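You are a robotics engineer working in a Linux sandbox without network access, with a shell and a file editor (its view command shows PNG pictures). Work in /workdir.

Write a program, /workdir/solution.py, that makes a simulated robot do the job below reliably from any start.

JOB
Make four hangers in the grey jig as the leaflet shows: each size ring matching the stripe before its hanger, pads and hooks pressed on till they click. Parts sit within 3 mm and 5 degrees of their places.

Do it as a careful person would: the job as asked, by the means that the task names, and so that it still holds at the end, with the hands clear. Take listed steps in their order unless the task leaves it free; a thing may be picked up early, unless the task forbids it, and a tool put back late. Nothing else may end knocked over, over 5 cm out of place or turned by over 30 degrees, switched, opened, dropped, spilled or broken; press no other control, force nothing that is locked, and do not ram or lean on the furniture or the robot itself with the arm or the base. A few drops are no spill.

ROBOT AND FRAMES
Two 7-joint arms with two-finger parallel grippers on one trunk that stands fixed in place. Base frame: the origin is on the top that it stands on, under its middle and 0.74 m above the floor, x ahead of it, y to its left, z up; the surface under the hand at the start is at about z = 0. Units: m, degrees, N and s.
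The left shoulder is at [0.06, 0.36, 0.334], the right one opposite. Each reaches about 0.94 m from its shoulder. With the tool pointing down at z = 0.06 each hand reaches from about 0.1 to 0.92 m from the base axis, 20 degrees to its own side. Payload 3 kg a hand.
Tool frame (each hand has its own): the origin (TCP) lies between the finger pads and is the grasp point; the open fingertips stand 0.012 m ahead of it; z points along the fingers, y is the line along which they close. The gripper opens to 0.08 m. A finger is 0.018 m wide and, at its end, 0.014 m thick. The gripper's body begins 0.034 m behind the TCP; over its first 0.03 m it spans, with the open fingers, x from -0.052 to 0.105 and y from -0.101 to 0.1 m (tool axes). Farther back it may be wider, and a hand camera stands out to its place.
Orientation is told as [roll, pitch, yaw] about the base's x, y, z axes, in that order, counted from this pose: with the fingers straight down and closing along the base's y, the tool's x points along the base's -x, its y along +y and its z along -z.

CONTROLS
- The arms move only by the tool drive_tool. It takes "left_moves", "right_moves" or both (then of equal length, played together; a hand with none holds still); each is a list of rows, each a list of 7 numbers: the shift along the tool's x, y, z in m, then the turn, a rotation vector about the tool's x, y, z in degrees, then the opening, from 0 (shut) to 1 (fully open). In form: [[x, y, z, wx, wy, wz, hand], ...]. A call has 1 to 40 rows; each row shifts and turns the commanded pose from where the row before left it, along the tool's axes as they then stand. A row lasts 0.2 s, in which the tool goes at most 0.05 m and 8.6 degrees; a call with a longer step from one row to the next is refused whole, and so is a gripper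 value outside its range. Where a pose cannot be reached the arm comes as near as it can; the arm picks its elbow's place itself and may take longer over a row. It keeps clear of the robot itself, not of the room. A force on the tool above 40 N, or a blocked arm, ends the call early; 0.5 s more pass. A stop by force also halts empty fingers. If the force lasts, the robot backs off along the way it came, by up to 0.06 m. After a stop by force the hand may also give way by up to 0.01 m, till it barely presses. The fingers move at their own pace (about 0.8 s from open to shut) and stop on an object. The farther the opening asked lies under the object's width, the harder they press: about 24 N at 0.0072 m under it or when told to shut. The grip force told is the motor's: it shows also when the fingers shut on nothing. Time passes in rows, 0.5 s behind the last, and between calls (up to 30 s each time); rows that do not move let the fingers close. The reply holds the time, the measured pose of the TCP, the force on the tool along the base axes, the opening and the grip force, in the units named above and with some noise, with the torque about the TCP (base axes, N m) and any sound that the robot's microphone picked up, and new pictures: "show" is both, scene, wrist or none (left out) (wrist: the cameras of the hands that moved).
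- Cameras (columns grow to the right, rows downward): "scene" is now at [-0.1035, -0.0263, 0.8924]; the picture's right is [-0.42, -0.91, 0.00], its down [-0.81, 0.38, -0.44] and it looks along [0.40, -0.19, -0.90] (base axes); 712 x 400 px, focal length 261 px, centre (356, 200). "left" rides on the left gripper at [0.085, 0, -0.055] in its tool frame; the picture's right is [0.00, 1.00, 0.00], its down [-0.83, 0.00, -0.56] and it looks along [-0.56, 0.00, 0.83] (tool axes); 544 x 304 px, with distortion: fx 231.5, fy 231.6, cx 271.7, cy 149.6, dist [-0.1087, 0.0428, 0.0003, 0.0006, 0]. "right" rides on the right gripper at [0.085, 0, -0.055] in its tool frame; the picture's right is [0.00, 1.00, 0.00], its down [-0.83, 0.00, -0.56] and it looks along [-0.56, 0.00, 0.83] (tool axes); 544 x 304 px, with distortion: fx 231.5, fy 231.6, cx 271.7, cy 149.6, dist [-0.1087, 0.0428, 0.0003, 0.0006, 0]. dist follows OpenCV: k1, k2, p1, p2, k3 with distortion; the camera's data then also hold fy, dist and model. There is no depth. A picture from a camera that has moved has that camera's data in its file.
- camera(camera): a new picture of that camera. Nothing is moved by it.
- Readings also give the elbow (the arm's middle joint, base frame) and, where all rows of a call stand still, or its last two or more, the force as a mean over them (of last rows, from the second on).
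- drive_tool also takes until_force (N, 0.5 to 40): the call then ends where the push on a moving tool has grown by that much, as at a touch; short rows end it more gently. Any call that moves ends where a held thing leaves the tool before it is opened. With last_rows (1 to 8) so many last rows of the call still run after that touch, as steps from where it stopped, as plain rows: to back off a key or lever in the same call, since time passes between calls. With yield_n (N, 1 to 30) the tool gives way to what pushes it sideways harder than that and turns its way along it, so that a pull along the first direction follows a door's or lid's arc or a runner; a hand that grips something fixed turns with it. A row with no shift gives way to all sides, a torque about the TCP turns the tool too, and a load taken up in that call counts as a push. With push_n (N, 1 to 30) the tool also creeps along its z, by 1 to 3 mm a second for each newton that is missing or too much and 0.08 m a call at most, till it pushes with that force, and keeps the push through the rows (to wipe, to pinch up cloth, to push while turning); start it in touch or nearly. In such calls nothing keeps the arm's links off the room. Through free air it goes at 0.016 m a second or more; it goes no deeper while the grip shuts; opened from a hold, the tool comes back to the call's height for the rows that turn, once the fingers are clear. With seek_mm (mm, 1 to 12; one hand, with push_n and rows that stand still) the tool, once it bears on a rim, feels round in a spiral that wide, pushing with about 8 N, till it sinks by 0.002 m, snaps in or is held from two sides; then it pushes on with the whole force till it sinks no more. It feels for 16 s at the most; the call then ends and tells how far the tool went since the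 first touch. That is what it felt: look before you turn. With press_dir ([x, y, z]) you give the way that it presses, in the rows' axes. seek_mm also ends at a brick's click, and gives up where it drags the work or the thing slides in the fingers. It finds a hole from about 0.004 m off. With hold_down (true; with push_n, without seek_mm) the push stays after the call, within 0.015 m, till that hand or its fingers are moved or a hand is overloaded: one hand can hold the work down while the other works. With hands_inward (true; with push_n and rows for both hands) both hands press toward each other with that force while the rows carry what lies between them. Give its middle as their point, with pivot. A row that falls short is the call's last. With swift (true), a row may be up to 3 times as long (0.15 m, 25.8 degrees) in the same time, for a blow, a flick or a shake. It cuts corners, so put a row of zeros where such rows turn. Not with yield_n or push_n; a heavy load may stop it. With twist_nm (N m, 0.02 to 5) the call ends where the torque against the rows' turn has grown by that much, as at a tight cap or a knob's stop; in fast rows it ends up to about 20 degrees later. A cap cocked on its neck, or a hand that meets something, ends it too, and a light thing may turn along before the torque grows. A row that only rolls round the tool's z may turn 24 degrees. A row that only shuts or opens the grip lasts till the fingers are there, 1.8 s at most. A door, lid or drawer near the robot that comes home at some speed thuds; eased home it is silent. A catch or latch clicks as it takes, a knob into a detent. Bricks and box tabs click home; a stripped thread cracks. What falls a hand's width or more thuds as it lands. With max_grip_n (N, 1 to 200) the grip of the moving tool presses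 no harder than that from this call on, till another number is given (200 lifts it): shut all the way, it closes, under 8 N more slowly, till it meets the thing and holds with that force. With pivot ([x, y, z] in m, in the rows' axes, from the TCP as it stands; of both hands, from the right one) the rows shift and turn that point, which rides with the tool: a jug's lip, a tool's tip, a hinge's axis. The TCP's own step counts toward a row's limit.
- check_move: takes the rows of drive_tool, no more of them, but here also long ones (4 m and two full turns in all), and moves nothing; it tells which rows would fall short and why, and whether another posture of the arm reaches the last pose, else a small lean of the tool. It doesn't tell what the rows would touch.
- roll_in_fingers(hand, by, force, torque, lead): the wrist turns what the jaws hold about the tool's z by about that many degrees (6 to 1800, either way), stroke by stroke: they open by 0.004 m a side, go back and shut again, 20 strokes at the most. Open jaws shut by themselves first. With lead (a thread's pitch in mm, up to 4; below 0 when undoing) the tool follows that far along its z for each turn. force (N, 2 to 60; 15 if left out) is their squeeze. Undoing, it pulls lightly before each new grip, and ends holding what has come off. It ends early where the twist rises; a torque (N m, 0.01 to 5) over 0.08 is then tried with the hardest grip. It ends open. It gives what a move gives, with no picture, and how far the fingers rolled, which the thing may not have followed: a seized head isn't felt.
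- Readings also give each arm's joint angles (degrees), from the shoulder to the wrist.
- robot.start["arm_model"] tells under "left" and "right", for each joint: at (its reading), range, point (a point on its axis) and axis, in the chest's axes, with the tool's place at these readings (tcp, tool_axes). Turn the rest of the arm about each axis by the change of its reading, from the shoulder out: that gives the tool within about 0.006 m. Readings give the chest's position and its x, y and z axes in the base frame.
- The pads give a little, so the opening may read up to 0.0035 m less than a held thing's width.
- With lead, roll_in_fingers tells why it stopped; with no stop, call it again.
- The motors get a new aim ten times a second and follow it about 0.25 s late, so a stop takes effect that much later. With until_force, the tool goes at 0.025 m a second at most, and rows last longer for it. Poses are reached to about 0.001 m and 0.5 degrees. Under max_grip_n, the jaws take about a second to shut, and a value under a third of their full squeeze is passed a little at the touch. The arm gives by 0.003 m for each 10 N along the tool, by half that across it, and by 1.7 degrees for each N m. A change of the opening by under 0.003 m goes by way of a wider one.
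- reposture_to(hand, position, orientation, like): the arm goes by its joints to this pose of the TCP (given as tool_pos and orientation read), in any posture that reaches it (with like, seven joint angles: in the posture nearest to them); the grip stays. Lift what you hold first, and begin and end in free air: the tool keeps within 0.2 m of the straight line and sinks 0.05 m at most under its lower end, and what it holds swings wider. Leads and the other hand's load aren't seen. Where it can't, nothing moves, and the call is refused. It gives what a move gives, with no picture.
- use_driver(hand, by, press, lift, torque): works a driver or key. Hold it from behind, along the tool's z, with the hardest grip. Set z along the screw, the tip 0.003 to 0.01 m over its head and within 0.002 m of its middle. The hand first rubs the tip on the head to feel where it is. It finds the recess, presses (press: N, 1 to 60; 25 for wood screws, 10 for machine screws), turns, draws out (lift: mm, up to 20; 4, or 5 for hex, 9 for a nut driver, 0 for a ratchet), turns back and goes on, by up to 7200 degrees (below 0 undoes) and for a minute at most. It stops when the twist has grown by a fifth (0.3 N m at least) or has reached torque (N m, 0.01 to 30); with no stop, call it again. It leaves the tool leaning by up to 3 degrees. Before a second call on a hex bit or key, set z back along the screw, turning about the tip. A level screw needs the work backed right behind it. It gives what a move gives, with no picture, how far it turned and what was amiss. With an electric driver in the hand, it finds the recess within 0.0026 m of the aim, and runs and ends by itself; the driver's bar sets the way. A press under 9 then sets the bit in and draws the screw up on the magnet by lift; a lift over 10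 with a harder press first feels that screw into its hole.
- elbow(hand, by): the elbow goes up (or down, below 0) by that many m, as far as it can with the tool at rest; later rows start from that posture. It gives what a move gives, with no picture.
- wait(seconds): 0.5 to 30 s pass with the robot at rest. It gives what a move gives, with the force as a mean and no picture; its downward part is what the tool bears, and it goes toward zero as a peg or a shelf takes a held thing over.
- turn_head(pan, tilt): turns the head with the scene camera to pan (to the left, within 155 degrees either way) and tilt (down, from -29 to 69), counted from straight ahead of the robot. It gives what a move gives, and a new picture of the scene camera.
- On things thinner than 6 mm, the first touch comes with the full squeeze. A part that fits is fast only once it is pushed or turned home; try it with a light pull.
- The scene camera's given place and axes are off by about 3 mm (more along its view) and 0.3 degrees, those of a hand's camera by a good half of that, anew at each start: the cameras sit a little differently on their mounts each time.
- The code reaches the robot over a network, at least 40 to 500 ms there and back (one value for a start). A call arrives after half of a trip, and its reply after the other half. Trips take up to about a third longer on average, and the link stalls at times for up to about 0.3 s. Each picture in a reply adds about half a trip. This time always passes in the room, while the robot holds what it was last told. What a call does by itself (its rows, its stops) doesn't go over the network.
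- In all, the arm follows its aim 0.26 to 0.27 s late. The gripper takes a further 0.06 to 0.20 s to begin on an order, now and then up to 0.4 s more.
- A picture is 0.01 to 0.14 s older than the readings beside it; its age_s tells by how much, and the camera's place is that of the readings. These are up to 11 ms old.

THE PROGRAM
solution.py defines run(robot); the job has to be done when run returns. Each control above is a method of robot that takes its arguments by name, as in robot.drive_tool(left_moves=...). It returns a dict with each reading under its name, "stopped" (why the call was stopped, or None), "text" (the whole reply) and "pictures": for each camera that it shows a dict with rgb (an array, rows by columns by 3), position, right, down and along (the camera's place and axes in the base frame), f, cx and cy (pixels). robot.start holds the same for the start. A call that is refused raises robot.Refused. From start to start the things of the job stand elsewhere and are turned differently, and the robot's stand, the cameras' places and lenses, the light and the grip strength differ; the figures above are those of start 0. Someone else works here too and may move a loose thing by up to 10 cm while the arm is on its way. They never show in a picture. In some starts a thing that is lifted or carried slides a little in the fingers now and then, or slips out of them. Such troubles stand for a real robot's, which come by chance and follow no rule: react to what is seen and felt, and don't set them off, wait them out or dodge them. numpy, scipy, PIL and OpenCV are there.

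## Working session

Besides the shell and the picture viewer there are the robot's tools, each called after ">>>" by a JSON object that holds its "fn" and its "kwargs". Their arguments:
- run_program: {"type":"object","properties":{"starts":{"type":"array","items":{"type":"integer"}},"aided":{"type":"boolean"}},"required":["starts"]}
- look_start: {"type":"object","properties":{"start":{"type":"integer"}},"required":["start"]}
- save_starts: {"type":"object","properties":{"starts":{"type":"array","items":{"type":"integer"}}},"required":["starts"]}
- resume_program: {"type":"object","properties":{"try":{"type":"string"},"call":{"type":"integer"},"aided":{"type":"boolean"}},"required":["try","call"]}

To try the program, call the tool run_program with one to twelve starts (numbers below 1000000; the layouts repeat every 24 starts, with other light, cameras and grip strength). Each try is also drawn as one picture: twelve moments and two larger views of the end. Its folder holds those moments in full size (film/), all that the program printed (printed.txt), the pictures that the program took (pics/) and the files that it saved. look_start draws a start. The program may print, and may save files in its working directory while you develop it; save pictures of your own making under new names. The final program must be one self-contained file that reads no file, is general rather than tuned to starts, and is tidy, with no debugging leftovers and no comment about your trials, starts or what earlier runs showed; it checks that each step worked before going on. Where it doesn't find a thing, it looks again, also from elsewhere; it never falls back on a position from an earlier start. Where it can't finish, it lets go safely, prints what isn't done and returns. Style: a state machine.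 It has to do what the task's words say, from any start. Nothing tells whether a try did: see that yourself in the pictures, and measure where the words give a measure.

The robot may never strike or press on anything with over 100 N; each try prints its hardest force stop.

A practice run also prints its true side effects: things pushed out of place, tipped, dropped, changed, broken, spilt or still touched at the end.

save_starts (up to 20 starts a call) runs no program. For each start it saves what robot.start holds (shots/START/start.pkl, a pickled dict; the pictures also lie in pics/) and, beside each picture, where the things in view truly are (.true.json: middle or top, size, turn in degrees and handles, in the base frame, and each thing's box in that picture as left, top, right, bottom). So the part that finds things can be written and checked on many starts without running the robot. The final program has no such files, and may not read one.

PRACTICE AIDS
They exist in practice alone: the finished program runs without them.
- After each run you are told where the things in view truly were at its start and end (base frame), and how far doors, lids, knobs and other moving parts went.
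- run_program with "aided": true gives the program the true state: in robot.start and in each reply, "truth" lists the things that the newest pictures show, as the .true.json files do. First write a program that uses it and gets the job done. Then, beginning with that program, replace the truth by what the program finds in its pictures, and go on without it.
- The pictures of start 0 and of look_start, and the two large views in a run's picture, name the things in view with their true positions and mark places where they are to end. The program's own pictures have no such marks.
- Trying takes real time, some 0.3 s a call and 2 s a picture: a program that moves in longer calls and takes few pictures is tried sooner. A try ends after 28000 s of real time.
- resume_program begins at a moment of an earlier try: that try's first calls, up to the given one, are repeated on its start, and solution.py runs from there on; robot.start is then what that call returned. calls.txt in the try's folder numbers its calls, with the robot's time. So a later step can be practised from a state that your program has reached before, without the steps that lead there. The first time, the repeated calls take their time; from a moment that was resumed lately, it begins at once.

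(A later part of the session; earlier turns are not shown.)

```bash
cd /workdir && cat src/g_fit.py src/h_station.py src/i_parts.py
```

```text
# ------------------------------------------------------------------------------------ fitting shapes to pictures

@dataclass
class Edges:
    """Points on a thing's visible edges: in its own frame, and in a picture with their outward normals.

    Lower edges melt into the thing's shadow, so their lengths count for less.
    """
    points: np.ndarray
    pixels: np.ndarray
    normals: np.ndarray
    lengths: np.ndarray
    outer: np.ndarray


def visible_edges(view, thing, screens=(), creases=True):
    shape = thing.shape
    to_eye = unit(to_local(thing.frame, view.eye) - shape.edge)
    front_a, front_b = (shape.face_a * to_eye).sum(1) > 0, (shape.face_b * to_eye).sum(1) > 0
    outer = front_a != front_b
    sharp = (shape.face_a * shape.face_b).sum(1) < 0.65
    chosen = np.flatnonzero(outer | (front_a & sharp & creases))
    places = to_world(thing.frame, shape.edge[chosen])
    outward = unit(shape.face_a + shape.face_b)[chosen] @ thing.frame[:3, :3].T
    pixels = view.project(places)
    along = view.project(places + MM * shape.tangent[chosen] @ thing.frame[:3, :3].T) - pixels
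    normals = unit(along[:, ::-1] * (1, -1))
    normals *= np.where(((view.project(places + MM * outward) - pixels) * normals).sum(1) < 0, -1, 1)[:, None]
    shown = view.shows(places + 0.3 * MM * outward, [thing, *screens])
    lengths = norm(along) * shape.length[chosen] / MM * np.where(outward[:, 2] < -0.5, 0.35, 1)
    return Edges(shape.edge[chosen][shown], pixels[shown], normals[shown], lengths[shown], outer[chosen][shown])


def find_edges(view, edges, reach):
    """For each edge point, how far out along its normal the picture's edge lies (px) and how clear that is (0 to 1)."""
    offsets = np.arange(-reach - 1, reach + 1.1, 0.5)
    lines = edges.pixels[:, None] + offsets[:, None] * edges.normals[:, None]
    sideways = edges.normals[:, None, ::-1] * (1, -1)
    left, middle, right = (sample(view.smooth, lines + side * sideways) for side in (-1, 0, 1))
    profile = (left + middle + right) / 3
    step = norm(profile[:, 2:] - profile[:, :-2]) + 1e-6
    slant = norm(right - left)[:, 1:-1] / 2 / step
    contrast = step / (norm(profile[:, 1:-1]) + 40)
    clear = contrast ** 2 / (contrast ** 2 + 0.02 ** 2) / (1 + (slant / 0.45) ** 4)
    before, here, after = step[:, :-2], step[:, 1:-1], step[:, 2:]
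    peaks = np.where((here >= before) & (here > after), clear[:, 1:-1], 0)
    merit = peaks * contrast[:, 1:-1] ** 0.3 * np.exp(-(offsets[2:-2] / reach) ** 2)
    best = (np.arange(len(merit)), merit.argmax(1))
    between = (after - before)[best] / np.maximum(2 * (2 * here - before - after)[best], 1e-6)
    return offsets[2:-2][best[1]] + 0.5 * np.clip(between, -0.5, 0.5), peaks[best]


def fit(thing, views, screens=(), reaches=(6, 4, 3, 2, 1.5), shift_mm=10, turn_deg=20, axes=np.eye(3), creases=True):
    """Moves a thing till its edges lie on the pictures'.

    Edges are sought within each reach (mm) in turn. Shift and turn say how far the thing may be off, by the given axes.
    """
    start, start_middle = thing.frame, thing.middle
    scaled = np.kron(np.eye(2), axes) / np.r_[np.ones(3) * shift_mm * MM, np.radians(np.ones(3) * turn_deg)]
    stiffness = scaled @ scaled.T
    for reach_mm in reaches:
        slopes, errors, weights, scales = [np.zeros((0, 6))], [], [], []
        for view in views:
            edges = visible_edges(view, thing, screens, creases)
            if len(edges.points) > 3:
                reach = np.clip(round(reach_mm * MM * view.focus[0] / norm(thing.middle - view.eye)), 2, 14)
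                offsets, clear = find_edges(view, edges, reach)
                places = to_world(thing.frame, edges.points)
                moved = view.project(places[:, None] + 1e-4 * np.eye(3)) - edges.pixels[:, None]
                slope = np.einsum("nij,nj->ni", moved, edges.normals) / 1e-4
                slopes.append(np.hstack([slope, np.cross(places - thing.middle, slope)]))
                errors.extend(offsets)
                weights.extend(clear * edges.lengths * np.where(edges.outer, 0.3, 0.2))
                scales.extend([reach / 3] * len(offsets))
        slopes = np.vstack(slopes)
        drift = np.r_[thing.middle - start_middle, spin_of(thing.frame[:3, :3] @ start[:3, :3].T)]
        change = np.zeros(6)
        for width in (4, 2, 1, 1):
            misfit = (errors - slopes @ change) / np.multiply(scales, width)
            weighted = slopes.T * (weights / (1 + misfit ** 2) ** 2)
            change = np.linalg.solve(weighted @ slopes + stiffness, weighted @ errors - stiffness @ drift)
        thing.frame = pose(thing.middle + change[:3], spin(change[3:])) @ shifted(thing.frame, -thing.middle)


def edge_support(thing, views, screens=(), creases=False):
    """The share of a thing's visible edges that the pictures bear out."""
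    found, total = 0.0, 10.0
    for view in views:
        edges = visible_edges(view, thing, screens, creases)
        if len(edges.points):
            offsets, clear = find_edges(view, edges, 2)
            found += edges.lengths @ (clear * np.exp(-(offsets / 1.2) ** 2))
            total += edges.lengths.sum()
    return found / total


# ------------------------------------------------------------------------------------------- finding the station

CELL = 0.003
ON_THE_LEVEL = {"shift_mm": (10, 10, 0.01), "turn_deg": (0.001, 0.001, 10)}


def ground_grid(low, high, height):
    xs, ys = np.arange(low[0], high[0], CELL), np.arange(low[1], high[1], CELL)
    return np.stack(np.meshgrid(xs, ys, height, indexing="ij"), axis=-1)[:, :, 0]


def mean_on(grid, views, images):
    """The mean of the pictures' values on a grid of points."""
    total, count = 0, 1e-3
    for view, image in zip(views, images):
        pixels = view.project(grid)
        free = sample(view.free, pixels).astype(np.float32)
        total, count = total + free * sample(image, pixels), count + free
    return total / count


def rectangle_mean(image, size, yaw, offset=0.0):
    """For each cell of a ground grid, the mean over a turned rectangle that lies offset along its own x."""
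    half = int((norm(size) / 2 + abs(offset)) / CELL) + 1
    cells = (np.indices((2 * half + 1,) * 2).transpose(1, 2, 0) - half) * CELL
    kernel = (abs(cells @ turn(Z, yaw)[:2, :2] - (offset, 0)) <= np.divide(size, 2)).all(-1)
    return cv2.filter2D(image, -1, (kernel / kernel.sum()).astype(np.float32), borderType=cv2.BORDER_CONSTANT)


def find_jig(views):
    """The jig's frame and its stripes' colours from near to far, or None."""
    grid = ground_grid((0.1, -0.6), (0.65, 0.6), STRIPE_Z)
    tints = [mean_on(grid, views, [tinted(view.chroma, hue, 0.22, 25) for view in views]) for hue in HUES.values()]
    best, found = 0.5, None
    for yaw in range(-15, 16, 3):
        stripes = np.array([[rectangle_mean(tint, (0.012, 0.1), yaw, x) - rectangle_mean(tint, (0.05, 0.1), yaw, x)
                             for tint in tints] for x in STRIPE_X]) / 0.7
        score = stripes.max(1).mean(0)
        i, j = np.unravel_index(score.argmax(), score.shape)
        colours = [list(HUES)[k] for k in stripes[:, :, i, j].argmax(1)]
        if score[i, j] > best and len(set(colours)) == 4:
            best, found = score[i, j], (pose(grid[i, j] * (1, 1, 0), turn(Z, yaw)), colours)
    return found


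def calibrate(frame, views):
    """Fits the jig's frame and the hand cameras' places on their mounts to the stripes. Returns the frame."""
    lenses = list({id(view.lens): view.lens for view in views}.values())
    stripes = Thing("stripes", STRIPES, frame)
    fit(stripes, views, creases=False, **ON_THE_LEVEL)
    frame = stripes.frame
    spreads = np.r_[0.01, 0.01, 0.05, np.tile(np.repeat([0.002, 0.004], 3), len(lenses))]

    def misfit(unknowns, matches):
        values = unknowns * spreads
        stripes.frame = frame @ pose((values[0], values[1], 0), spin(Z * values[2]))
        for lens, offset in zip(lenses, values[3:].reshape(-1, 6)):
            lens.offset = pose(offset[:3], spin(offset[3:]))
        return np.concatenate([0.3 * unknowns] + [
            clear * (((view.project(to_world(stripes.frame, edges.points)) - edges.pixels) * edges.normals).sum(1) - out)
            for view, edges, (out, clear) in matches])

    solution = np.zeros(len(spreads))
    for reach in (5, 4, 3, 2):
        seen = [(view, visible_edges(view, stripes, creases=False)) for view in views]
        found = [(view, edges, find_edges(view, edges, reach)) for view, edges in seen if len(edges.points)]
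        solution = least_squares(misfit, solution, args=(found,), loss="soft_l1", f_scale=0.3).x
        misfit(solution, found)
    return stripes.frame if edge_support(stripes, views) > 0.6 else None


def balance_colours(frame, views):
    """Sets a camera's cast by the grey table before the jig, and its vividness by the stripes."""
    def median_chroma(local):
        points = to_world(frame, local.reshape(-1, 3))
        return np.median(np.vstack([sample(view.chroma, view.project(points))[view.shows(points)] for view in views]), 0)

    lens = views[0].lens
    lens.cast = lens.cast + lens.vividness * median_chroma(ground_grid((-0.19, -0.2), (-0.13, 0.2), 0))
    lens.vividness *= float(np.mean([norm(median_chroma(ground_grid((x - 0.003, -0.04), (x + 0.004, 0.04), STRIPE_Z)))
                                     for x in STRIPE_X]))


def find_boards(jig, views):
    """The bodies' rack, left of the jig, and the board of the hooks and pads, right of it."""
    local = ground_grid(*TABLE_SPAN, BOARD_TOP)
    wood = mean_on(to_world(jig, local), views, [tinted(view.chroma, 38, 0.3, 20) for view in views])
    boards = []
    for kind, shape, side in (("rack", RACK, 1), ("board", BOARD, -1)):
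        plate, plates = Shape(shape.pieces[:1], 8), []
        for yaw in range(-15, 16, 3):
            scores = rectangle_mean(wood * (side * local[..., 1] > 0), 2 * shape.half[:2], yaw)
            best = np.unravel_index(scores.argmax(), scores.shape)
            plates.append((scores[best], Thing(kind, plate, jig @ pose(local[best] * (1, 1, 0), turn(Z, yaw)))))
        plates = [thing for score, thing in sorted(plates, key=lambda pair: -pair[0])[:5] if score > 0.3]
        for thing in plates:
            fit(thing, views, reaches=(14, 10, 8, 6, 4, 3), creases=False, **ON_THE_LEVEL)
        if plates:
            boards.append(Thing(kind, shape, max(plates, key=lambda thing: edge_support(thing, views)).frame, 0.001))
    return boards


# --------------------------------------------------------------------------------------------- finding the parts

PERHAPS, SURE = 0.28, 0.45
RING_TINTS = {"yellow": (55, 0.35, 9), "red": (0, 0.35, 12), "green": (122, 0.2, 30), "blue": (-140, 0.3, 25)}

# The point by which a part shows on a map of the table, and its turns about x and y when it rests level or leans.
ANCHORS = {"body": (0, 0, 0.035), "pad": (0, 0, 0.009), "ring": (0, 0, 0.006), "hook": (0, 0, 0.011)}
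RESTS = {"body": [(0, 0), (90, 0), (-90, 0)], "pad": [(0, 0), (0, 0), (90, 0)], "ring": [(0, 0)], "hook": [(0, 0), (96, 0), (-96, 0)]}
LEANS = {"body": [(tilt, 0) for tilt in (20, 50, 80, 100, -20, -50, -80, -100)],
         "pad": [(0, 0), (0, 20), (22, 0), (45, 0), (0, 90)],
         "ring": [(20, 0), (35, 0), (60, 0), (90, 0)],
         "hook": [(side * tilt, 0) for side in (-1, 1) for tilt in (103, 87, 75, 62, 48, 33)]}


def looks(view, kind, colour=""):
    """Two images for a kind of part: how much (0 to 1) each pixel has its tint, and a cue that falls across its outline."""
    if (kind, colour) not in view.memory:
        chroma = view.chroma
        strength, light = norm(chroma), np.log(view.smooth + 8).mean(2)
        if kind == "ring":
            tint = tinted(chroma, *RING_TINTS[colour])
            along, across = np.moveaxis(chroma @ turn(Z, RING_TINTS[colour][0])[:2, :2], -1, 0)
            cue = 0.3 * tint + 0.5 * np.maximum(along - abs(across), -0.4) - 0.3 * light
        elif kind == "body":
            tint = ramp(strength, 0.25, 0.12) * ramp(light - np.percentile(light, 80), -0.3, 0)
            cue = light - np.maximum(strength, 0.05)
        else:
            shade = cv2.morphologyEx(light, cv2.MORPH_BLACKHAT, np.ones((45, 45), np.uint8))
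            bluish = tinted(chroma, -140, 0.06, 35) * ramp(strength, 0.3, 0.22) * (kind == "pad")
            tint = np.maximum(bluish, ramp(shade, 0.3, 0.9) * ramp(strength, 0.45, 0.25) * (0.6 if kind == "pad" else 1))
            cue = 0.4 * bluish - 0.8 * np.maximum(chroma @ (0.77, 0.64), 0) - light
        view.memory[kind, colour] = [np.where(view.free, image, np.nan).astype(np.float32) for image in (tint, cue)]
    return view.memory[kind, colour]


@lru_cache(maxsize=None)
def outlines(kind, count=40):
    """For directions all round a part, evenly spaced points of its outline with their outward normals."""
    shape = SHAPES[kind]
    heights, angles = np.linspace(-0.995, 0.995, 200), np.arange(200) * np.pi * (3 - np.sqrt(5))
    radii = np.sqrt(1 - heights ** 2)
    directions = np.column_stack([radii * np.cos(angles), radii * np.sin(angles), heights])
    tables = []
    for direction in directions:
        rim = (shape.face_a @ direction > 0) != (shape.face_b @ direction > 0)
        across = np.cross(shape.tangent[rim], direction)
        normals = unit(across) * np.sign((across * (shape.face_a + shape.face_b)[rim]).sum(1))[:, None]
        outside = np.isinf(shape.entry(10 * direction, shape.edge[rim] + 0.5 * MM * normals)[0])
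        run = np.cumsum(norm(across) * shape.length[rim] * outside)
        chosen = np.searchsorted(run, (np.arange(count) + 0.5) / count * run[-1])
        tables.append((shape.edge[rim][chosen], normals[chosen]))
    return directions, np.array(tables, np.float32)


def outline_scores(kind, colour, frames, views, gap):
    """For many poses near one place, how clearly the cue falls across the part's outline in each view."""
    directions, tables = outlines(kind)
    middle = (frames[:, :3, :3] @ SHAPES[kind].middle + frames[:, :3, 3]).mean(0)
    scores = []
    for view in views:
        table = tables[(unit(view.eye - middle) @ frames[:, :3, :3] @ directions.T).argmax(1)]
        reach = np.float32(max(gap, 1.2 * norm(view.eye - middle) / view.focus[0]))
        points = np.concatenate([table[:, 0] - reach * table[:, 1], table[:, 0] + reach * table[:, 1]], axis=1)
        seen = (inverse(view.frame) @ frames).astype(np.float32)
        pixels = view.pixels(*np.moveaxis(seen[:, :3, :3] @ points.transpose(0, 2, 1) + seen[:, :3, 3:], 1, 0))
        inner, outer = np.split(sample(looks(view, kind, colour)[1], pixels), 2, axis=1)
        falls = np.nan_to_num((inner - outer) / (abs(inner - outer) + 0.12))
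        scores.append(np.maximum(falls, -0.3 * falls if kind == "pad" else -1).mean(1))
    return np.array(scores)


def scatter(frames, pivot, shift, turn_deg, random):
    """Shifts and turns frames at random about a point of their own."""
    moved = frames.copy()
    turns = Rotation.from_rotvec(random.normal(size=(len(frames), 3)) * np.radians(turn_deg)).as_matrix()
    moved[:, :3, :3] = turns @ frames[:, :3, :3]
    moved[:, :3, 3] += (frames - moved)[:, :3, :3] @ pivot + random.normal(size=(len(frames), 3)) * shift
    return moved


def likely_poses(kind, colour, place, views, floors, level):
    """A random search, from coarse to fine, for the poses near a place whose outline fits the pictures best."""
    random, shape = np.random.default_rng(0), SHAPES[kind]
    count = {"body": 6000, "pad": 500, "ring": 300, "hook": 2500}[kind]
    angles = np.column_stack([random.choice((RESTS if level else LEANS)[kind], count), random.uniform(0, 360, count)])
    frames = np.tile(np.eye(4), (count, 1, 1))
    frames[:, :3, :3] = Rotation.from_euler("xyz", angles, degrees=True).as_matrix()
    frames[:, :3, 3] = place - frames[:, :3, :3] @ ANCHORS[kind]
    frames[:, 2, 3] = random.choice(floors, count) - (frames[:, 2, :3] @ shape.corners.T).min(1)
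    shifts, turns = (X + Y, Z) if level else (X + Y + Z,) * 2
    frames = scatter(frames, shape.middle, (0.012 if kind == "body" else 0.004) * shifts * (1, 1, 0.4), 0, random)
    scores = outline_scores(kind, colour, frames, views, 0.005 if kind == "body" else 0.0028).mean(0)
    for keep, size in ((24, 2.5), (16, 2), (14, 1.5), (12, 1.1), (10, 0.8), (8, 0.5)):
        parents = frames[np.argsort(-scores)[:keep]]
        brood = scatter(np.repeat(parents, 25, 0), shape.middle, 0.7 * size * MM * shifts,
                        np.degrees(size * MM / min(shape.radius, 0.05)) * turns, random)
        brood[::25] = parents
        scores = outline_scores(kind, colour, brood, views, size * MM).mean(0).reshape(keep, 25)
        frames, scores = brood.reshape(keep, 25, 4, 4)[np.arange(keep), scores.argmax(1)], scores.max(1)
        if scores.max() < 0.22:
            return []
    return list(frames[np.argsort(-scores)[:2 if level else 6]])


def certainty(part, views, screens):
    """How well (0 to 1) the pictures show such a part at its pose: its tint, and its edges in all directions."""
    found, weakest, tinged, total = 0.0, 0.0, 0.0, 20.0
    for view in views:
        edges = visible_edges(view, part, screens)
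        if len(edges.points):
            tint, cue = looks(view, part.kind, part.colour)
            offsets, clear = find_edges(view, edges, 2)
            inner, outer = (edges.pixels + side * edges.normals for side in (-1.5, 1.5))
            mask = view.outline([part])
            on_outline = sample(mask, outer + edges.normals / 2) == 0
            falls = ramp(np.nan_to_num(sample(cue, inner) - sample(cue, outer)), -0.04, 0.1)
            lengths = edges.lengths * np.where(on_outline, 1, 0.7)
            borne_out = lengths * clear * np.exp(-(offsets / 1.6) ** 2) * np.where(on_outline, 0.5 + 0.5 * falls, 1)
            across = (edges.normals @ lathe([(1 / MM, 0)], 16)[:8, :2].T) ** 4
            found += borne_out.sum()
            weakest += lengths.sum() * (borne_out @ across / (lengths @ across + 1)).min()
            tinged += lengths.sum() * np.nan_to_num(tint[mask > 0]).mean()
            total += lengths.sum()
    return float(np.sqrt(found * weakest) / total * ramp(tinged / total, -0.05, 0.12))


def ribbing(pad, views):
    """How strongly the pictures show ribs on the face that is taken for a pad's top; None if none sees that face."""
    xs = np.arange(-18, 18, 0.5)
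    face = to_world(pad.frame, box(xs, range(-6, 7), (17.5,)))
    waves = np.exp(2j * np.pi * np.outer(xs, (1, 2)) / RIB_PITCH)
    return max((norm(abs(np.log(sample(view.rgb, view.project(face)).reshape(len(xs), -1).mean(1) + 8) @ waves)) / len(xs)
                for view in views if angle_between(view.eye - pad.middle, pad.frame[:3, 2]) < 72 and view.shows(face).all()),
               default=None)


def best_views(place, views, screens, count=4):
    """The nearest views, from different sides, that show a place."""
    marks = place + 0.01 * np.vstack([X, -X, Y, -Y, Z, 0 * Z])
    merits = {view: view.shows(marks, screens).mean() ** 2 / norm(view.eye - place) for view in views}
    chosen = []
    while len(chosen) < count and merits and max(merits.values()) > 0.8:
        best = max(merits, key=merits.get)
        chosen.append(best)
        merits = {view: merit * (0.6 + 0.4 * ramp(angle_between(view.eye - place, best.eye - place), 0, 30))
                  for view, merit in merits.items() if view is not best}
    return chosen


def right_way_up(pad, views, screens):
    """A pad's outline is much the same on each of its four long faces; its ribs tell them apart."""
    middle = pose(pad.shape.middle)
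    rolled = [replace(pad, frame=pad.frame @ middle @ pose(axes=turn(X, roll)) @ inverse(middle)) for roll in (0, 90, 180, 270)]
    ribs = [ribbing(guess, views) for guess in rolled]
    clearest = max([0.02] + [value for value in ribs if value])
    merits = [certainty(guess, views, screens) + 0.12 * (guess.tilt < 45) + (value / clearest - 0.5 if value else 0) * 0.6
              for guess, value in zip(rolled, ribs)]
    return rolled[np.argmax(merits)]


def judge(part, views, world, level):
    """Fits a guess to the pictures and rates it. It has to rest on something, and likelier does so level."""
    screens = world.screens(part.middle)
    fit(part, views, screens, reaches=(3, 2, 1.5, 1), **(ON_THE_LEVEL if level else {}))
    gap = min(part.gap(thing) for thing in world.near(part.middle, 0.2) if thing.kind != "column")
    part.certainty = certainty(part, views, screens) * float(ramp(abs(gap), 0.012, 0.002)) * (1 if level else 0.92)
    return part


def identify(kind, colour, place, views, world):
    """The parts of a kind that fit the pictures best near a place."""
    views = best_views(place, views, world.screens(place))
    floors = world.floor(place + 0.012 * np.array([X, Y, -X, -Y]))
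    parts = []
    for level in (True, False):
        if len(views) > 1 and not any(part.certainty > 0.72 for part in parts):
            parts += [judge(Thing(kind, SHAPES[kind], frame, colour=colour), views, world, level)
                      for frame in likely_poses(kind, colour, place, views[:3], floors, level)]
    return parts


def spots(kinds, views, world, low, high):
    """Places in a part of the table where two views agree that something has a part's tint, the clearest first."""
    grids = np.array([to_world(world.jig.frame, ground_grid(low, high, z)) for z in (0.008, 0.014, 0.02, 0.027)])
    votes = {kind: [] for kind in kinds}
    for grid in grids:
        pixels = [view.project(grid) for view in views]
        for view, seen_at in zip(views, pixels):
            behind = view.eye + (grid - view.eye) * view.eye[2] / (view.eye[2] - grid[0, 0, 2])
            seen_at[world.overhang(behind, far_side=False) > -0.004] = -1
        for kind in kinds:
            maps = np.array([sample(looks(view, *kind)[0] + 1, seen_at) - 1 for view, seen_at in zip(views, pixels)])
            seen = maps >= 0
            maps[~seen] = 0
            agreed = np.sqrt(np.sort(maps, axis=0)[-2] * maps.sum(0) / np.maximum(seen.sum(0), 1))
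            votes[kind].append(cv2.GaussianBlur(agreed, (0, 0), 1.6) - cv2.GaussianBlur(agreed, (0, 0), 6))
    found = []
    for kind, levels in votes.items():
        vote, level = np.max(levels, 0), np.argmax(levels, 0)
        peaks = np.nonzero((vote == cv2.dilate(vote, np.ones((7, 7), np.uint8))) & (vote > 0.16))
        found += [(vote[i, j], kind, grids[level[i, j], i, j]) for i, j in zip(*peaks)]
    return [(kind, place) for _, kind, place in sorted(found, key=lambda spot: -spot[0])
            if min(mount.distance(place) for mount in world.mounts) > -0.005]


def admit(guesses, views, world, enough=PERHAPS):
    """Adds the surest guesses to the world, as far as the kit has such parts."""
    for guess in sorted(guesses, key=lambda part: -part.certainty):
        least = SURE if guess.kind != "body" and world.jig.distance(guess.middle) < 0.012 else enough
        if (guess.certainty > least and world.missing(guess.name) and world.overhang(guess.middle) < 0
                and not any(guess.overlaps(part) for part in world.parts)):
            if guess.kind == "pad":
                screens = world.screens(guess.middle)
                guess = right_way_up(guess, best_views(guess.middle, views, screens, 6), screens)
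            world.parts.append(guess)


def update_parts(world, views, around=None, reach=0.12):
    """Replaces what is known of the loose parts, on the whole table or round a place, by what the views show."""
    low, high = TABLE_SPAN
    expected = [part for part in world.parts if not part.fitted]
    if around is None:
        expected += [Thing("body", SHAPES["body"], board.frame @ slot)
                     for board in world.boards if board.kind == "rack" for slot in RACK_SLOTS]
    else:
        middle = to_local(world.jig.frame, around)[:2]
        low, high = np.maximum(low, middle - reach), np.minimum(high, middle + reach)
        expected = [part for part in expected if norm(part.middle - around) < reach]
    sights = {part: best_views(part.top, views, world.screens(part.middle, part)) for part in expected}
    in_sight = [part for part in expected if len(sights[part]) > 1]
    guesses = []
    for part in in_sight:
        others = world.without(*(known for known in world.parts if known.overlaps(part)))
        guesses += [judge(replace(part), sights[part], others, level) for level in {part.tilt < 0.1, False}]
    world.parts = [part for part in world.parts if part not in in_sight]
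    admit([guess for guess in guesses if guess.kind == "body"], views, world, 0.22)
    for name, place in spots([name for name in KIT if world.missing(name)], views, world, low, high):
        if not any(part.distance(place) < 0.002 for part in world.parts + [g for g in guesses if g.certainty > 0.62]):
            guesses += identify(*name, place, views, world)
    admit(guesses, views, world)
```

```bash
cd /workdir && cat build.sh dev/rec.py dev/collect.py dev/mock.py dev/data.py dev/t17.py dev/t18.py
```

```text
#!/bin/bash
# build.sh -> dev/core.py (library)
cd /workdir; cat src/[a-z]_*.py > dev/core.py


import pickle, time as _time
class Rec:
    """dev only: records pictures with readings"""
    def __init__(s,robot):
        s._r=robot; s.start=robot.start; s.Refused=robot.Refused; s.n=0; s.last=robot.start; s.t0=_time.time(); s.c0=_time.process_time()
        if 'arm_model' not in s.start:
            s.start=dict(robot.wait(seconds=.5)); s.start['pictures']={}
            rng=[[-164,164],[-99,99],[-164,164],[6,174],[-164,164],[-33,179],[-209,119]]
            s.start['arm_model']={h:{'point':[[.06,y,0]],'range':rng} for h,y in(('left',.36),('right',-.36))}
        s.log=open('log.txt','w')
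    def __getattr__(s,name):
        f=getattr(s._r,name)
        def call(**k):
            s.n+=1
            try: r=f(**k)
            except s.Refused as e:
                print(s.n,name,'REFUSED',e,file=s.log,flush=True); raise
            if 'left_width' in r: s.last={a:b for a,b in r.items() if a not in('pictures','truth','text')}
            for c,p in (r.get('pictures') or {}).items():
                d={a:b for a,b in p.items() if a!='rgb'}; d['png']=cv2.imencode('.png',np.asarray(p['rgb']))[1]; d['truth']=r.get('truth'); d['read']=s.last; d['cam']=c
                pickle.dump(d,open(f'p{s.n:04d}.pkl','wb'))
            h=k.get('hand') or k.get('camera') or ('left' if 'left_moves' in k else 'right')
            ex={a:b for a,b in r.items() if not a.startswith(('left_','right_','chest','head ','time','text','stopped','pictures','truth','stops','every')) and 'allow' not in a}
            o={a:b for a,b in k.items() if a not in('left_moves','right_moves','hand','position','orientation','like','camera')}
            print(s.n,name[:5],h[0],o or '',*[r.get(a,'') for a in('time_s',h+'_tool_pos',h+'_orientation',h+'_wrist_force',h+'_width')],(r.get('stopped') or '')[:110],ex or '',file=s.log,flush=True)
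            s.reply=r
            return r
        return call
    def note(s,*a): print('#',*a,file=s.log,flush=True)
def run(robot):
    robot=Rec(robot); rng=np.random.default_rng(int(robot.start['pictures']['scene']['rgb'].sum()))
    kin={h:Kinematics(h,robot.start) for h in('left','right')}
    world=World([k.shoulder for k in kin.values()]); arms=[Arm(robot,h,kin[h],world) for h in kin]
    arms[0].other,arms[1].other=arms[::-1]
    frame,colours=find_jig([View(robot.start['pictures']['scene'],Lens())]); world.set_jig(frame)
    world.room.append(Thing('wall',Shape([box((-384,166),(-600,600),(0,90))],500),frame))
    tags={}; truth={}
    def look(a,tag):
        v=a.look(); tags[robot.n]=tag
        for t in robot.reply['truth']: truth[(t['name'],)+tuple(np.round(t['centre'],2))]=t
        return v
    for a in arms: a.park()
    for a,side in zip(arms,(1,-1)):
        for yaw,pitch,dist in((-90,15,.23),(-170,15,.23),(-10,15,.23)):
            c,q=a.aim(to_world(frame,(0,0,.013)),dist,yaws=[side*yaw+d for d in(0,-20,20)],pitches=(pitch,25,34))
            if q is None: print('no calib',a.side,yaw); continue
            a.travel(q); look(a,'calib')
        for x,y in((-.13,.1),(.09,.1),(.09,.3),(.09,.5),(-.13,.5),(-.13,.3)):
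            for dx in(0,.04,.08):
                c,q=a.aim(to_world(frame,(x+dx,side*y,0)),.3,yaws=(0,-30*side,30*side),pitches=(34,45) if x<0 else (34,))
                if q is not None: break
            if q is None: print('no survey',a.side,x,y); continue
            a.travel(q); look(a,'survey')
        a.park()
    world.room.pop()
    for t in truth.values():
        kind=next((k for k in SHAPES if t['name'].endswith(k)),None)
        if kind and not any(norm(p.middle-t['centre'])<.005 for p in world.parts):
            R=turn(Z,t['yaw']); world.parts.append(Thing(kind,SHAPES[kind],pose(t['centre']-R@SHAPES[kind].middle,R))); world.parts[-1].tilt=t['tilt']
    for a in arms[::-1]:
        ps=[p for p in world.parts if (p.kind in('ring','body'))==(a.side=='left') and (p.tilt>3 or p.middle[0]>.46 or p.middle[0]<.13 or rng.random()<.2)]
        for p in sorted(ps,key=lambda p:p.middle[1]):
            vs=[]
            for k in range(2):
                for d in(.15,.19,.23):
                    c,q=a.aim(p.middle,d+.05*(p.kind=='body'),vs,hidden_by=world.screens(p.middle,p))
                    if c<8: break
                if q is None: print('no view',p.kind,p.middle); continue
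                try: a.travel(q)
                except Trouble as e: print(e); continue
                vs.append(look(a,tuple(p.middle)))
        a.park()
    pickle.dump((tags,list(truth.values()),frame),open('tags.pkl','wb'))
    robot.turn_head(pan=0,tilt=0)
    print('real',round(_time.time()-robot.t0),'cpu',round(_time.process_time()-robot.c0))
from core import *
import pickle,time
np.set_printoptions(precision=3,suppress=True,linewidth=170)
JY=[-.16,.14,-.16,-.16,-.16,.04,-.06,.14,-.06,.04,-.06,.04,.04,.14,.04,.14,-.06,.14,.14,-.16,.14,.14,.04,-.06]
class Mock:
    class Refused(Exception): pass
    def __init__(s,n):
        s.start=pickle.load(open(f'/workdir/shots/{n%24}/start.pkl','rb')); s.K={h:Kinematics(h,s.start) for h in('left','right')}
        s.q={h:np.array(s.start[h+'_joint angles']) for h in s.K}; s.w={h:.08 for h in s.K}; s.t=0; s.n=0
    def reply(s):
        r={'stopped':None}; s.n+=1
        for h in s.K:
            T=s.K[h].tool(s.q[h]); r.update({h+'_tool_pos':T[:3,3],h+'_orientation':Rotation.from_matrix(T[:3,:3]@DOWN).as_euler('xyz',degrees=True),h+'_joint angles':s.q[h],h+'_width':s.w[h],h+'_wrist_force':[0,0,0]})
        return r
    def reposture_to(s,hand,position,orientation,like):
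        s.t+=1.2+abs(s.q[hand]-like).max()/42; s.q[hand]=np.array(like); return s.reply()
def setup(n):
    robot=Mock(n); world=World([k.shoulder for k in robot.K.values()]); arms=[Arm(robot,h,robot.K[h],world) for h in robot.K]
    arms[0].other,arms[1].other=arms[::-1]; world.set_jig(pose((.334,JY[n%24],0)))
    return robot,world,arms
from core import *
import pickle,glob,time,os
np.set_printoptions(precision=3,suppress=True,linewidth=170)
SH=[(.06,.36,.334),(.06,-.36,.334)]
def load_view(f,lenses):
    d=pickle.load(open(f,'rb')); d['rgb']=cv2.imdecode(d['png'],1); c=d['cam']
    v=View(d,lenses.setdefault(c,Lens())); v.d=d; v.side=c; v.n=int(f[-8:-4])
    if c!='scene':
        v.tool=v.told@inverse(CAMERA_MOUNT); v.blockers.append(hand_at(v.tool,d['read'][c+'_width'],False))
    return v
def load(run):
    lenses={}; return {int(f[-8:-4]):load_view(f,lenses) for f in sorted(glob.glob(f'/workdir/runs/{run}/p0*.pkl'))}
def kind_of(t): return next((k for k in SHAPES if t['name'].endswith(k)),None)
def crop(v,p,things=(),size=.11,px=240,text='',screens=()):
    c=v.project(np.array(p,float)); r=size/2*v.focus[0]/max(to_local(v.frame,p)[2],.03); s=px/(2*r)
    im=cv2.warpAffine(v.rgb[:,:,::-1],np.array([[s,0,px/2-s*c[0]],[0,s,px/2-s*c[1]]]),(px,px),flags=cv2.INTER_CUBIC)
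    im=(255*(np.clip(im,0,255)/max(np.percentile(im,99),1)).clip(0,1)**.75).astype(np.uint8).copy()
    for t in things:
        e=visible_edges(v,t,[k for k in screens if k is not t])
        for q,o in zip((e.pixels-c)*s+px/2,e.outer):
            if 0<=q[0]<px-1 and 0<=q[1]<px-1: im[int(q[1]+.5),int(q[0]+.5)]=(0,255,0) if o else (255,0,255)
    cv2.putText(im,text,(2,11),0,.38,(0,255,255)); return im
def sheet(ims,cols,out='/workdir/v/a.png'):
    ims=list(ims)
    while len(ims)%cols: ims.append(ims[0]*0)
    cv2.imwrite(out,np.vstack([np.hstack(ims[i:i+cols]) for i in range(0,len(ims),cols)]))
def scene(run):
    tags,frame,L,B=pickle.load(open(f'/workdir/runs/{run}/prep.pkl','rb')); lenses=dict(left=L[0],right=L[1])
    V={n:load_view(f'/workdir/runs/{run}/p{n:04d}.pkl',lenses) for n in tags}
    w=World(SH); w.set_jig(frame); w.boards=[Thing(k,RACK if k=='rack' else BOARD,f,.001) for k,f in B]
    survey=[V[n] for n,t in tags.items() if t in('calib','survey')]
    close={}
    for n,t in tags.items():
        if isinstance(t,tuple): close.setdefault(t,[]).append(V[n])
    return w,survey,close
def truths(views):
    T={}
    for v in views:
        for t in v.d['truth']:
            if kind_of(t) and not any(norm(np.subtract(t['centre'],k))<.004 for k in T): T[tuple(t['centre'])]=t
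    return list(T.values())
RUNS=[os.path.basename(os.path.dirname(r)) for r in sorted(glob.glob('/workdir/runs/*/prep.pkl'))]
from data import *
from mock import *
import sys
from multiprocessing import Pool
def work(run):
    out=[]; n=int(run.split('start')[1]); f=f'/tmp/w{run}.pkl'
    w,sv,cl=scene(run); t0=time.time()
    if os.path.exists(f) and 'new' not in sys.argv: w.parts=[Thing(k,SHAPES[k],fr,colour=c) for k,c,fr in pickle.load(open(f,'rb'))]
    else:
        update_parts(w,sv); out.append(f"survey {time.time()-t0:.0f}s missing {[k for k in KIT if w.missing(k)]}")
        for p,vs in cl.items(): update_parts(w,vs+sv,np.array(p),.04)
        pickle.dump([(p.kind,p.colour,p.frame) for p in w.parts],open(f,'wb'))
    robot,_,arms=setup(n)
    for a in arms: a.world=w; a.joints=PARKED.copy(); robot.q[a.side]=PARKED.copy()
    B=[Seat('',('body',''),w.jig.frame@s) for s in JIG_SLOTS][::-1]
    S=B+[Seat('',('pad',''),s,b) for b in B for s in PAD_SEATS]+[Seat('',('ring',c),RING_SEAT,b) for b,c in zip(B[::-1],HUES)]+[Seat('',('hook',''),HOOK_SEAT,b) for b in B]
    for kind in SHAPES:
        todo=sorted([p for p in w.parts if p.kind==kind],key=lambda p:-round(min(p.tilt,180-p.tilt)/40)); tries=0
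        while todo and tries<(12 if kind=='pad' else 7):
            p=todo.pop(0); tries+=1; t0=time.time(); A=sorted(arms,key=lambda a:abs(norm((p.middle-a.kinematics.shoulder)[:2])-.4))
            seats=[s for s in S if not s.part and s.name==p.name]; plan=plan_transfer(A,w,p,lambda g:seat_goals(p,g,seats))
            if not plan: sp=w.free_spots(p); plan=plan_transfer(A,w,p,lambda g:spot_goals(p,g,sp))
            dt=time.time()-t0; d=f"{kind}{p.middle.round(2)[:2]}t{p.tilt:.0f}"
            if not plan: out.append(f"NONE {d} {dt:.0f}s"); continue
            a,g,pi,pl=plan
            try:
                a.other.park(); a.travel(pi.posture); a.held,a.hold=p,g.hold; a.travel(pl.posture)
            except Trouble as e: out.append(f'{str(e)[4:]} {a.side} {a.joints.round()} {a.other.joints.round()} {(pl if a.held else pi).posture.round()}'); a.other.joints=robot.q[a.other.side]=PARKED.copy(); a.joints=robot.q[a.side]=pl.posture
            a.held=None; p.frame=pl.frames[0]@g.hold
            lean=[angle_between(x.frames[0][:3,2],-Z) for x in(pi,pl)]
            if not pl.seat or max(lean)>30 or dt>3: out.append(f"{d} {a.side[0]} w{g.width*1000:.0f}+{(pi.opening-g.width)*500:.0f}{'R'*g.rough} {lean[0]:.0f}/{lean[1]:.0f} {'' if pl.seat else f'stage{p.tilt:.0f}'} {dt:.0f}s")
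            if pl.seat: pl.seat.part=p; p.frame=pl.seat.frame
            else:
                if p.tilt<35: p.frame=pose(p.middle*(1,1,0)+w.floor(p.middle[None])*Z,turn(Z,heading(p.frame[:,0])))
                elif kind=='hook':
                    R=turn(Z,heading(p.frame[:,2])+90)@turn(X,96); p.frame=pose(p.frame[:3,3],R); p.frame[2,3]+=w.floor(p.middle[None])[0]-p.bottom
                todo.insert(0,p)
    return f"{n}: "+' | '.join(out)
if __name__=='__main__':
    cv2.setNumThreads(1); R=[r for r in RUNS if len(sys.argv)<3 or r.split('start')[1] in sys.argv]
    for o in Pool(2).imap(work,R): print(o,flush=True)
from data import *
from mock import *
def ws(run):
    n=int(run.split('start')[1]); w,sv,cl=scene(run); w.parts=[Thing(k,SHAPES[k],fr,colour=c) for k,c,fr in pickle.load(open(f'/tmp/w{run}.pkl','rb'))]
    robot,_,arms=setup(n)
    for a in arms: a.world=w; a.joints=PARKED.copy(); robot.q[a.side]=PARKED.copy()
    return w,arms,sv,cl
if __name__=='__main__':
    for run in RUNS:
        P=pickle.load(open(f'/tmp/w{run}.pkl','rb')); print(run,[sum(k==kk for kk,_,_ in P) for k in SHAPES],[round(angle_between(f[:3,2],Z)) for k,c,f in sorted(P,key=lambda p:p[0])])
    w,arms,sv,cl=ws(RUNS[0]); p=w.parts[0]; G=grasps(p); print(p.kind,len(G)); g=G[0]; print(g)
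    h=hand_at(g.tool,g.width+.005); print([(t.kind,round(h.gap(t),4)) for t in w.near(p.middle,.2)])
```

View /workdir/start0/pics/000_scene.png

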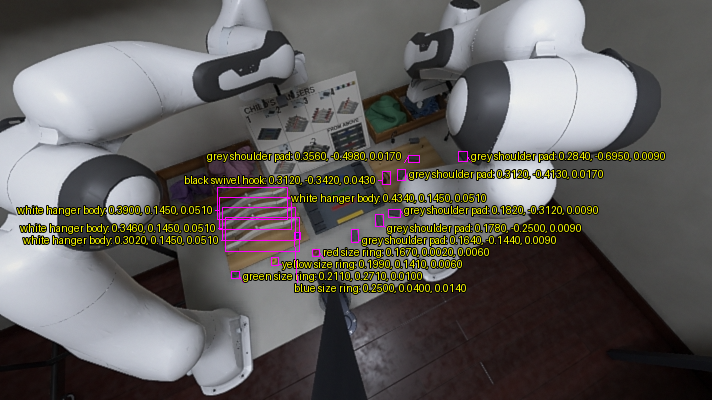

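```bash
cd /workdir && ls runs | head -40; cat dev/e5.py; ls runs/007_start5 | head -8; cut -c1-330 runs/007_start5/printed.txt | head -70
```

```text
002_start1
004_start0
005_start5
006_start5
007_start5
008_start5
009_start0
009_start1
009_start15
009_start8
010_start0
010_start8
011_start0
012_start8
013_start0
013_start1
013_start15
013_start16
013_start19
013_start21
013_start22
013_start3
013_start4
013_start5
013_start6
013_start9
import time
def run(robot):
    np.set_printoptions(precision=1,suppress=True,linewidth=160)
    st=robot.start; last=st
    K={h:Kinematics(h,st) for h in('left','right')}
    def go(h,q):
        nonlocal last
        T=K[h].tool(np.array(q,float)); q0=np.array(last[h+'_joint angles']); t0=last['time_s']; w=time.time()
        e=Rotation.from_matrix(T[:3,:3]@DOWN).as_euler('xyz',degrees=True)
        path=K[h].frames(np.linspace(q0,q,30))[:,7,:3,3]
        d=unit(path[-1]-path[0]); off=norm(np.cross(path-path[0],d)).max(); sink=min(path[0,2],path[-1,2])-path[:,2].min()
        try: r=robot.reposture_to(hand=h,position=T[:3,3].tolist(),orientation=e.tolist(),like=list(map(float,q)))
        except robot.Refused as x: print('REFUSED',h,np.array(q),round(off,3),round(sink,3),x); return
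        last=r
        ex={k:v for k,v in r.items() if not k.startswith(('left_','right_','chest','head','time','text','stopped','pictures','truth'))}
        print(h,np.array(q),'err',np.array(r[h+'_joint angles'])-q,(r[h+'_tool_pos']-T[:3,3])*1000,'dq',abs(q-q0).max().round(),'len',norm(np.diff(path,axis=0)).sum().round(2),'dt',round(r['time_s']-t0,1),'real',round(time.time()-w,1),round(off,3),round(sink,3),r['stopped'],ex)
    def to(h,p,R):
        P=K[h].postures(pose(p,R))
        if not len(P): print('none'); return
        c=(20/(K[h].slack(P)+2)).sum(1)+abs(P-last[h+'_joint angles']).sum(1)/200-K[h].frames(P)[:,3,2,3]*10
        go(h,P[c.argmin()])
    for h in K: go(h,[0,-35,0,115,0,100,0])
    for pan,tilt in((0,66),(0,10),(70,35),(-70,35),(140,35),(-140,35)):
        robot.turn_head(pan=pan,tilt=tilt)
    last=robot.wait(seconds=.5)
    to('right',(.33,-.3,.25),tool_axes(0,34))
    to('right',(.33,0,.25),tool_axes(90,0))
    to('right',(.33,0.01,.25),tool_axes(90,0))
    to('right',(.33,0,.25),tool_axes(180,0))
    to('right',(.33,0,.25),tool_axes(-30,0))
    to('right',(.15,-.15,.2),tool_axes(90,0))
    to('right',(.3,-.55,.2),tool_axes(0,0))
    to('right',(.2,-.33,.2),tool_axes(180,-30))
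    to('right',(.4,.1,.25),tool_axes(90,0))
    to('right',(.25,-.65,.25),tool_axes(-90,0))
    go('right',[0,-35,0,115,0,100,0])
    to('left',(.33,0,.25),tool_axes(-90,0))
    q=np.array(last['left_joint angles']); P=K['left'].postures(K['left'].tool(q)); P=P[np.argsort(abs(abs(P-q).max(1)-40))]
    go('left',P[0])
10.pkl
11.pkl
16.pkl
17.pkl
22.pkl
27.pkl
4.pkl
5.pkl
hover fine 2 [0.2 0.5 0.7] [0.0, 0.0, 65.8]
pick fine 1 [ 0.2 -0.1 -0.3] [0.0, 0.0, 65.8]
grip r 75.0 [0.3593, -0.1931, 0.0217] [0.0, 0.0, 65.8] F [-0.1, 0.1, -0.1] M [0.03, -0.01, -0.01] w 0.0205 29.4  
   TRUE grey shoulder pad [0.36, -0.193, 0.158] 66.0 0
pre fine 2 [ 0.2 -1.1 -6.1] [0.3, 0.6, 89.8]
   TRUE grey shoulder pad [0.418, -0.061, 0.043] 90.0 1
down r 85.6 [0.4187, -0.0612, 0.047] [0.4, 0.8, 89.8] F [-0.3, 1.4, -0.8] M [-0.03, 0.03, -0.02] w 0.0205 29.9 (right hand): the force on the tool changed by as much as was asked 
   TRUE grey shoulder pad [0.419, -0.061, 0.042] 90.0 1
push10 r 89.1 [0.419, -0.0603, 0.0437] [0.3, 1.0, 89.8] F [-2.4, 2.9, 9.7] M [-0.21, 0.09, -0.02] w 0.0205 30.3  {'heard': 'snap'}
push20 r 92.0 [0.4195, -0.0601, 0.0436] [0.3, 1.0, 89.9] F [-4.9, -0.8, 19.7] M [-0.23, 0.13, 0.0] w 0.0205 29.9  
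   TRUE grey shoulder pad [0.42, -0.06, 0.039] 90.0 1
pull r 93.8 [0.4194, -0.0604, 0.0439] [0.2, 0.7, 89.9] F [-0.1, 2.6, 2.8] M [-0.09, 0.01, 0.0] w 0.0205 30.1 (right hand): the force on the tool changed by as much as was asked 
open r 95.0 [0.4195, -0.0617, 0.0438] [0.2, 0.7, 89.9] F [-0.5, -0.1, 0.4] M [-0.01, 0.07, -0.01] w 0.0354 0.2  
   TRUE grey shoulder pad [0.42, -0.06, 0.039] 90.0 0
hover fine 2 [ 0.1 -0.2  1.3] [0.1, 29.9, -10.1]
pick fine 2 [-0.1  0.4  0.3] [-0.3, 30.1, -10.1]
grip r 112.9 [0.3499, -0.3227, 0.0253] [0.3, 30.1, -9.9] F [0.8, 0.7, -0.2] M [0.0, 0.01, 0.03] w 0.0202 30.1  
   TRUE grey shoulder pad [0.351, -0.324, 0.156] -10.0 0
 r 119.8 [0.4202, 0.1382, 0.1522] [0.2, 30.0, 90.1] F [-0.3, -0.4, 0.4] M [0.0, 0.01, 0.01] w 0.0207 29.5  {'right hand out of reach, approached as far as the arm can': 'row 1 (row 1: the arm would meet the other arm; short by 0.024 m and 0.0 degrees)'}
 r 120.9 [0.4201, 0.1384, 0.1524] [0.2, 30.0, 90.1] F [-0.1, 1.3, 0.4] M [-0.01, 0.02, 0.0] w 0.0207 29.7  {'right hand out of reach, approached as far as the arm can': 'row 1 (row 1: the arm would meet the other arm; short by 0.03 m and 0.0 degrees)'}
 r 122.0 [0.4201, 0.1384, 0.1524] [0.2, 30.0, 90.1] F [-0.6, 0.5, -0.8] M [0.03, -0.02, -0.01] w 0.0207 29.7  {'right hand out of reach, approached as far as the arm can': 'row 1 (row 1: the arm would meet the other arm; short by 0.028 m and 0.0 degrees)'}
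 r 123.0 [0.4201, 0.1384, 0.1524] [0.2, 30.0, 90.1] F [0.1, 0.6, 0.1] M [-0.01, 0.0, -0.04] w 0.0207 30.2  {'right hand out of reach, approached as far as the arm can': 'row 1 (row 1: the arm would meet the other arm; short by 0.029 m and 0.0 degrees)'}
pre fine 2 [ 0.1 -1.6 95.4] [0.2, 30.0, 90.1]
   TRUE grey shoulder pad [0.42, 0.139, 0.141] 90.0 0
down r 126.6 [0.4201, 0.1372, 0.1481] [0.2, 30.0, 90.1] F [0.8, 0.2, -0.8] M [-0.02, -0.02, -0.02] w 0.0207 29.3  
   TRUE grey shoulder pad [0.42, 0.137, 0.136] 90.0 0
seek r 140.9 [0.4193, 0.137, 0.1029] [0.2, 30.0, 90.1] F [-0.4, -0.5, 0.2] M [0.01, -0.01, -0.01] w 0.0207 29.9  {'right hand out of reach, approached as far as the arm can': "row 2, 3 (row 2: the arm would meet the robot's body; short by 0.0 m and 0.0 degrees)"}
   TRUE grey shoulder pad [0.419, 0.137, 0.092] 90.0 0
pull r 143.7 [0.419, 0.1371, 0.1055] [0.2, 30.0, 90.1] F [-0.7, -0.7, 0.6] M [0.0, 0.02, -0.01] w 0.0207 29.7  
open r 145.0 [0.4191, 0.1371, 0.1054] [0.2, 30.0, 90.1] F [0.2, -0.3, -1.1] M [-0.02, -0.03, -0.04] w 0.0356 0.2  
   TRUE grey shoulder pad [0.419, 0.14, 0.04] 90.0 0
 r 147.9 [0.4176, 0.1341, 0.1875] [0.2, 30.0, 90.1] F [-1.6, -0.1, 0.3] M [-0.01, 0.02, -0.02] w 0.0356 0.1  {'right hand out of reach, approached as far as the arm can': 'row 2 (row 2: the arm would meet the other arm; short by 0.04 m and 0.0 degrees)'}
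 r 152.6 [0.3398, -0.3819, 0.1105] [0.1, 0.2, 70.1] F [-0.3, -0.2, -1.1] M [0.01, 0.0, 0.0] w 0.0405 0.0  {'right hand out of reach, approached as far as the arm can': "row 2 (row 2: the arm would meet the robot's body; short by 0.025 m and 0.0 degrees)"}
 r 153.7 [0.3397, -0.382, 0.1105] [0.1, 0.2, 70.1] F [1.3, 0.3, 0.3] M [0.0, -0.01, -0.01] w 0.0405 0.0  {'right hand out of reach, approached as far as the arm can': "row 1 (row 1: the arm would meet the robot's body; short by 0.035 m and 0.0 degrees)"}
 r 154.8 [0.3397, -0.382, 0.1105] [0.1, 0.2, 70.1] F [0.1, -0.1, -0.9] M [-0.01, 0.0, 0.01] w 0.0405 0.1  {'right hand out of reach, approached as far as the arm can': "row 1 (row 1: the arm would meet the robot's body; short by 0.036 m and 0.0 degrees)"}
 r 155.9 [0.3397, -0.382, 0.1105] [0.1, 0.2, 70.1] F [-0.2, -0.6, -0.1] M [0.01, 0.01, -0.02] w 0.0405 0.2  {'right hand out of reach, approached as far as the arm can': "row 1 (row 1: the arm would meet the robot's body; short by 0.033 m and 0.0 degrees)"}
hover fine 2 [ 1.7  2.  58.5] [0.1, 0.2, 70.1]
 r 157.5 [0.3397, -0.382, 0.1105] [0.1, 0.2, 70.1] F [-1.0, -0.3, -0.2] M [-0.02, 0.0, -0.03] w 0.0405 0.1  {'right hand out of reach, approached as far as the arm can': "row 1 (row 1: the arm would meet the robot's body; short by 0.044 m and 0.0 degrees)"}
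 r 158.6 [0.3396, -0.3832, 0.088] [0.2, 0.2, 70.0] F [0.5, 0.3, 0.4] M [0.02, -0.04, 0.03] w 0.0405 0.1  {'right hand out of reach, approached as far as the arm can': "row 1 (row 1: the arm would meet the robot's body; short by 0.006 m and 0.0 degrees)"}
 r 159.7 [0.3396, -0.3834, 0.088] [0.1, 0.2, 70.1] F [-0.8, 0.2, -0.9] M [0.0, -0.01, 0.0] w 0.0405 0.0  {'right hand out of reach, approached as far as the arm can': "row 1 (row 1: the arm would meet the robot's body; short by 0.04 m and 0.0 degrees)"}
 r 160.8 [0.3396, -0.3834, 0.088] [0.1, 0.2, 70.1] F [-0.6, 0.6, -0.3] M [0.01, -0.02, -0.02] w 0.0405 0.0  {'right hand out of reach, approached as far as the arm can': "row 1 (row 1: the arm would meet the robot's body; short by 0.039 m and 0.0 degrees)"}
pick fine 2 [ 1.6  0.6 66. ] [0.1, 0.2, 70.1]
grip r 162.3 [0.3396, -0.3834, 0.088] [0.1, 0.2, 70.1] F [0.0, -0.3, 0.4] M [0.01, -0.01, 0.02] w 0.0001 21.1  
   TRUE grey shoulder pad [0.25, -0.338, 0.017] -3.0 0
pre fine 2 [ 0.3  0.2 -0.3] [-0.1, 0.1, 90.1]
   TRUE grey shoulder pad [0.419, -0.06, 0.039] 90.0 0
down r 172.8 [0.3626, -0.058, 0.0521] [0.0, 0.1, 90.1] F [-1.1, 0.2, -0.2] M [0.03, 0.0, -0.01] w 0.0001 21.0 (right hand): the force on the tool changed by as much as was asked 
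   TRUE grey shoulder pad [0.419, -0.06, 0.039] 90.0 0
seek r 181.1 [0.3568, -0.0526, 0.0523] [-0.1, 0.1, 90.2] F [-0.6, 1.4, 1.7] M [0.0, 0.0, 0.02] w 0.0001 21.0 (right hand): the force on the tool passed its limit at 40 N (the readings are from after the stop) {'the right tool went since the first touch': [-0.0058, 0.0052, 0.0]}
   TRUE grey shoulder pad [0.419, -0.06, 0.039] 90.0 0
pull r 182.8 [0.3569, -0.0539, 0.0523] [-0.1, 0.1, 90.2] F [-0.2, 0.3, 0.5] M [-0.01, 0.01, -0.01] w 0.0001 0.0 (right hand): the force on the tool changed by as much as was asked 
open r 184.3 [0.3569, -0.0538, 0.0522] [-0.1, 0.1, 90.2] F [-0.6, 0.5, -0.8] M [0.0, 0.03, 0.03] w 0.0349 0.0  
   TRUE grey shoulder pad [0.419, -0.06, 0.039] 90.0 0
 fine 2 [0.1 1.4 0.2] [-0.1, 0.3, 90.1]
ring fine 2 [ 0.3  0.4 -0.7] [-0.1, 0.3, 89.6]
grip r 200.2 [0.1813, -0.0276, 0.0128] [-0.1, 0.3, 89.6] F [-0.6, 1.0, -0.7] M [-0.02, 0.03, 0.02] w 0.0207 29.7  
   TRUE green size ring [0.182, -0.029, 0.143] -37.0 0
pre fine 2 [-0.4 -0.4  0.5] [-0.2, 0.3, 89.6]
   TRUE green size ring [0.362, 0.04, 0.109] -37.0 0
down r 212.6 [0.362, 0.0413, 0.0866] [-0.2, 0.3, 89.6] F [0.6, 0.2, 0.4] M [0.0, -0.03, 0.0] w 0.0207 30.0  (right hand): the force on the tool changed by as much as was asked 
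   TRUE green size ring [0.362, 0.041, 0.08] -37.0 0
open r 214.4 [0.362, 0.0412, 0.0866] [-0.2, 0.3, 89.6] F [-1.2, -0.3, -0.7] M [0.01, 0.05, 0.0] w 0.0398 0.0  
   TRUE green size ring [0.362, 0.041, 0.08] -37.0 0
 fine 2 [0.  0.2 0.7] [-0.1, 0.0, 127.2]
hook fine 2 [ 0.8 -1.1  0.6] [-0.1, 0.0, 127.2]
grip r 232.0 [0.4258, -0.4772, 0.0626] [-0.1, 0.0, 126.7] F [-0.1, 0.4, 0.1] M [-0.03, 0.0, 0.02] w 0.0052 30.1  
   TRUE black swivel hook [0.425, -0.474, 0.174] -53.0 1
pre fine 2 [-0.4  0.3 -0.6] [0.2, -0.1, 90.0]
   TRUE black swivel hook [0.362, 0.042, 0.136] -90.0 1
down r 246.6 [0.3621, 0.0408, 0.1602] [0.1, 0.0, 90.0] F [-2.1, -0.3, -0.3] M [0.03, 0.0, 0.02] w 0.0052 29.6 (right hand): the force on the tool changed by as much as was asked 
```

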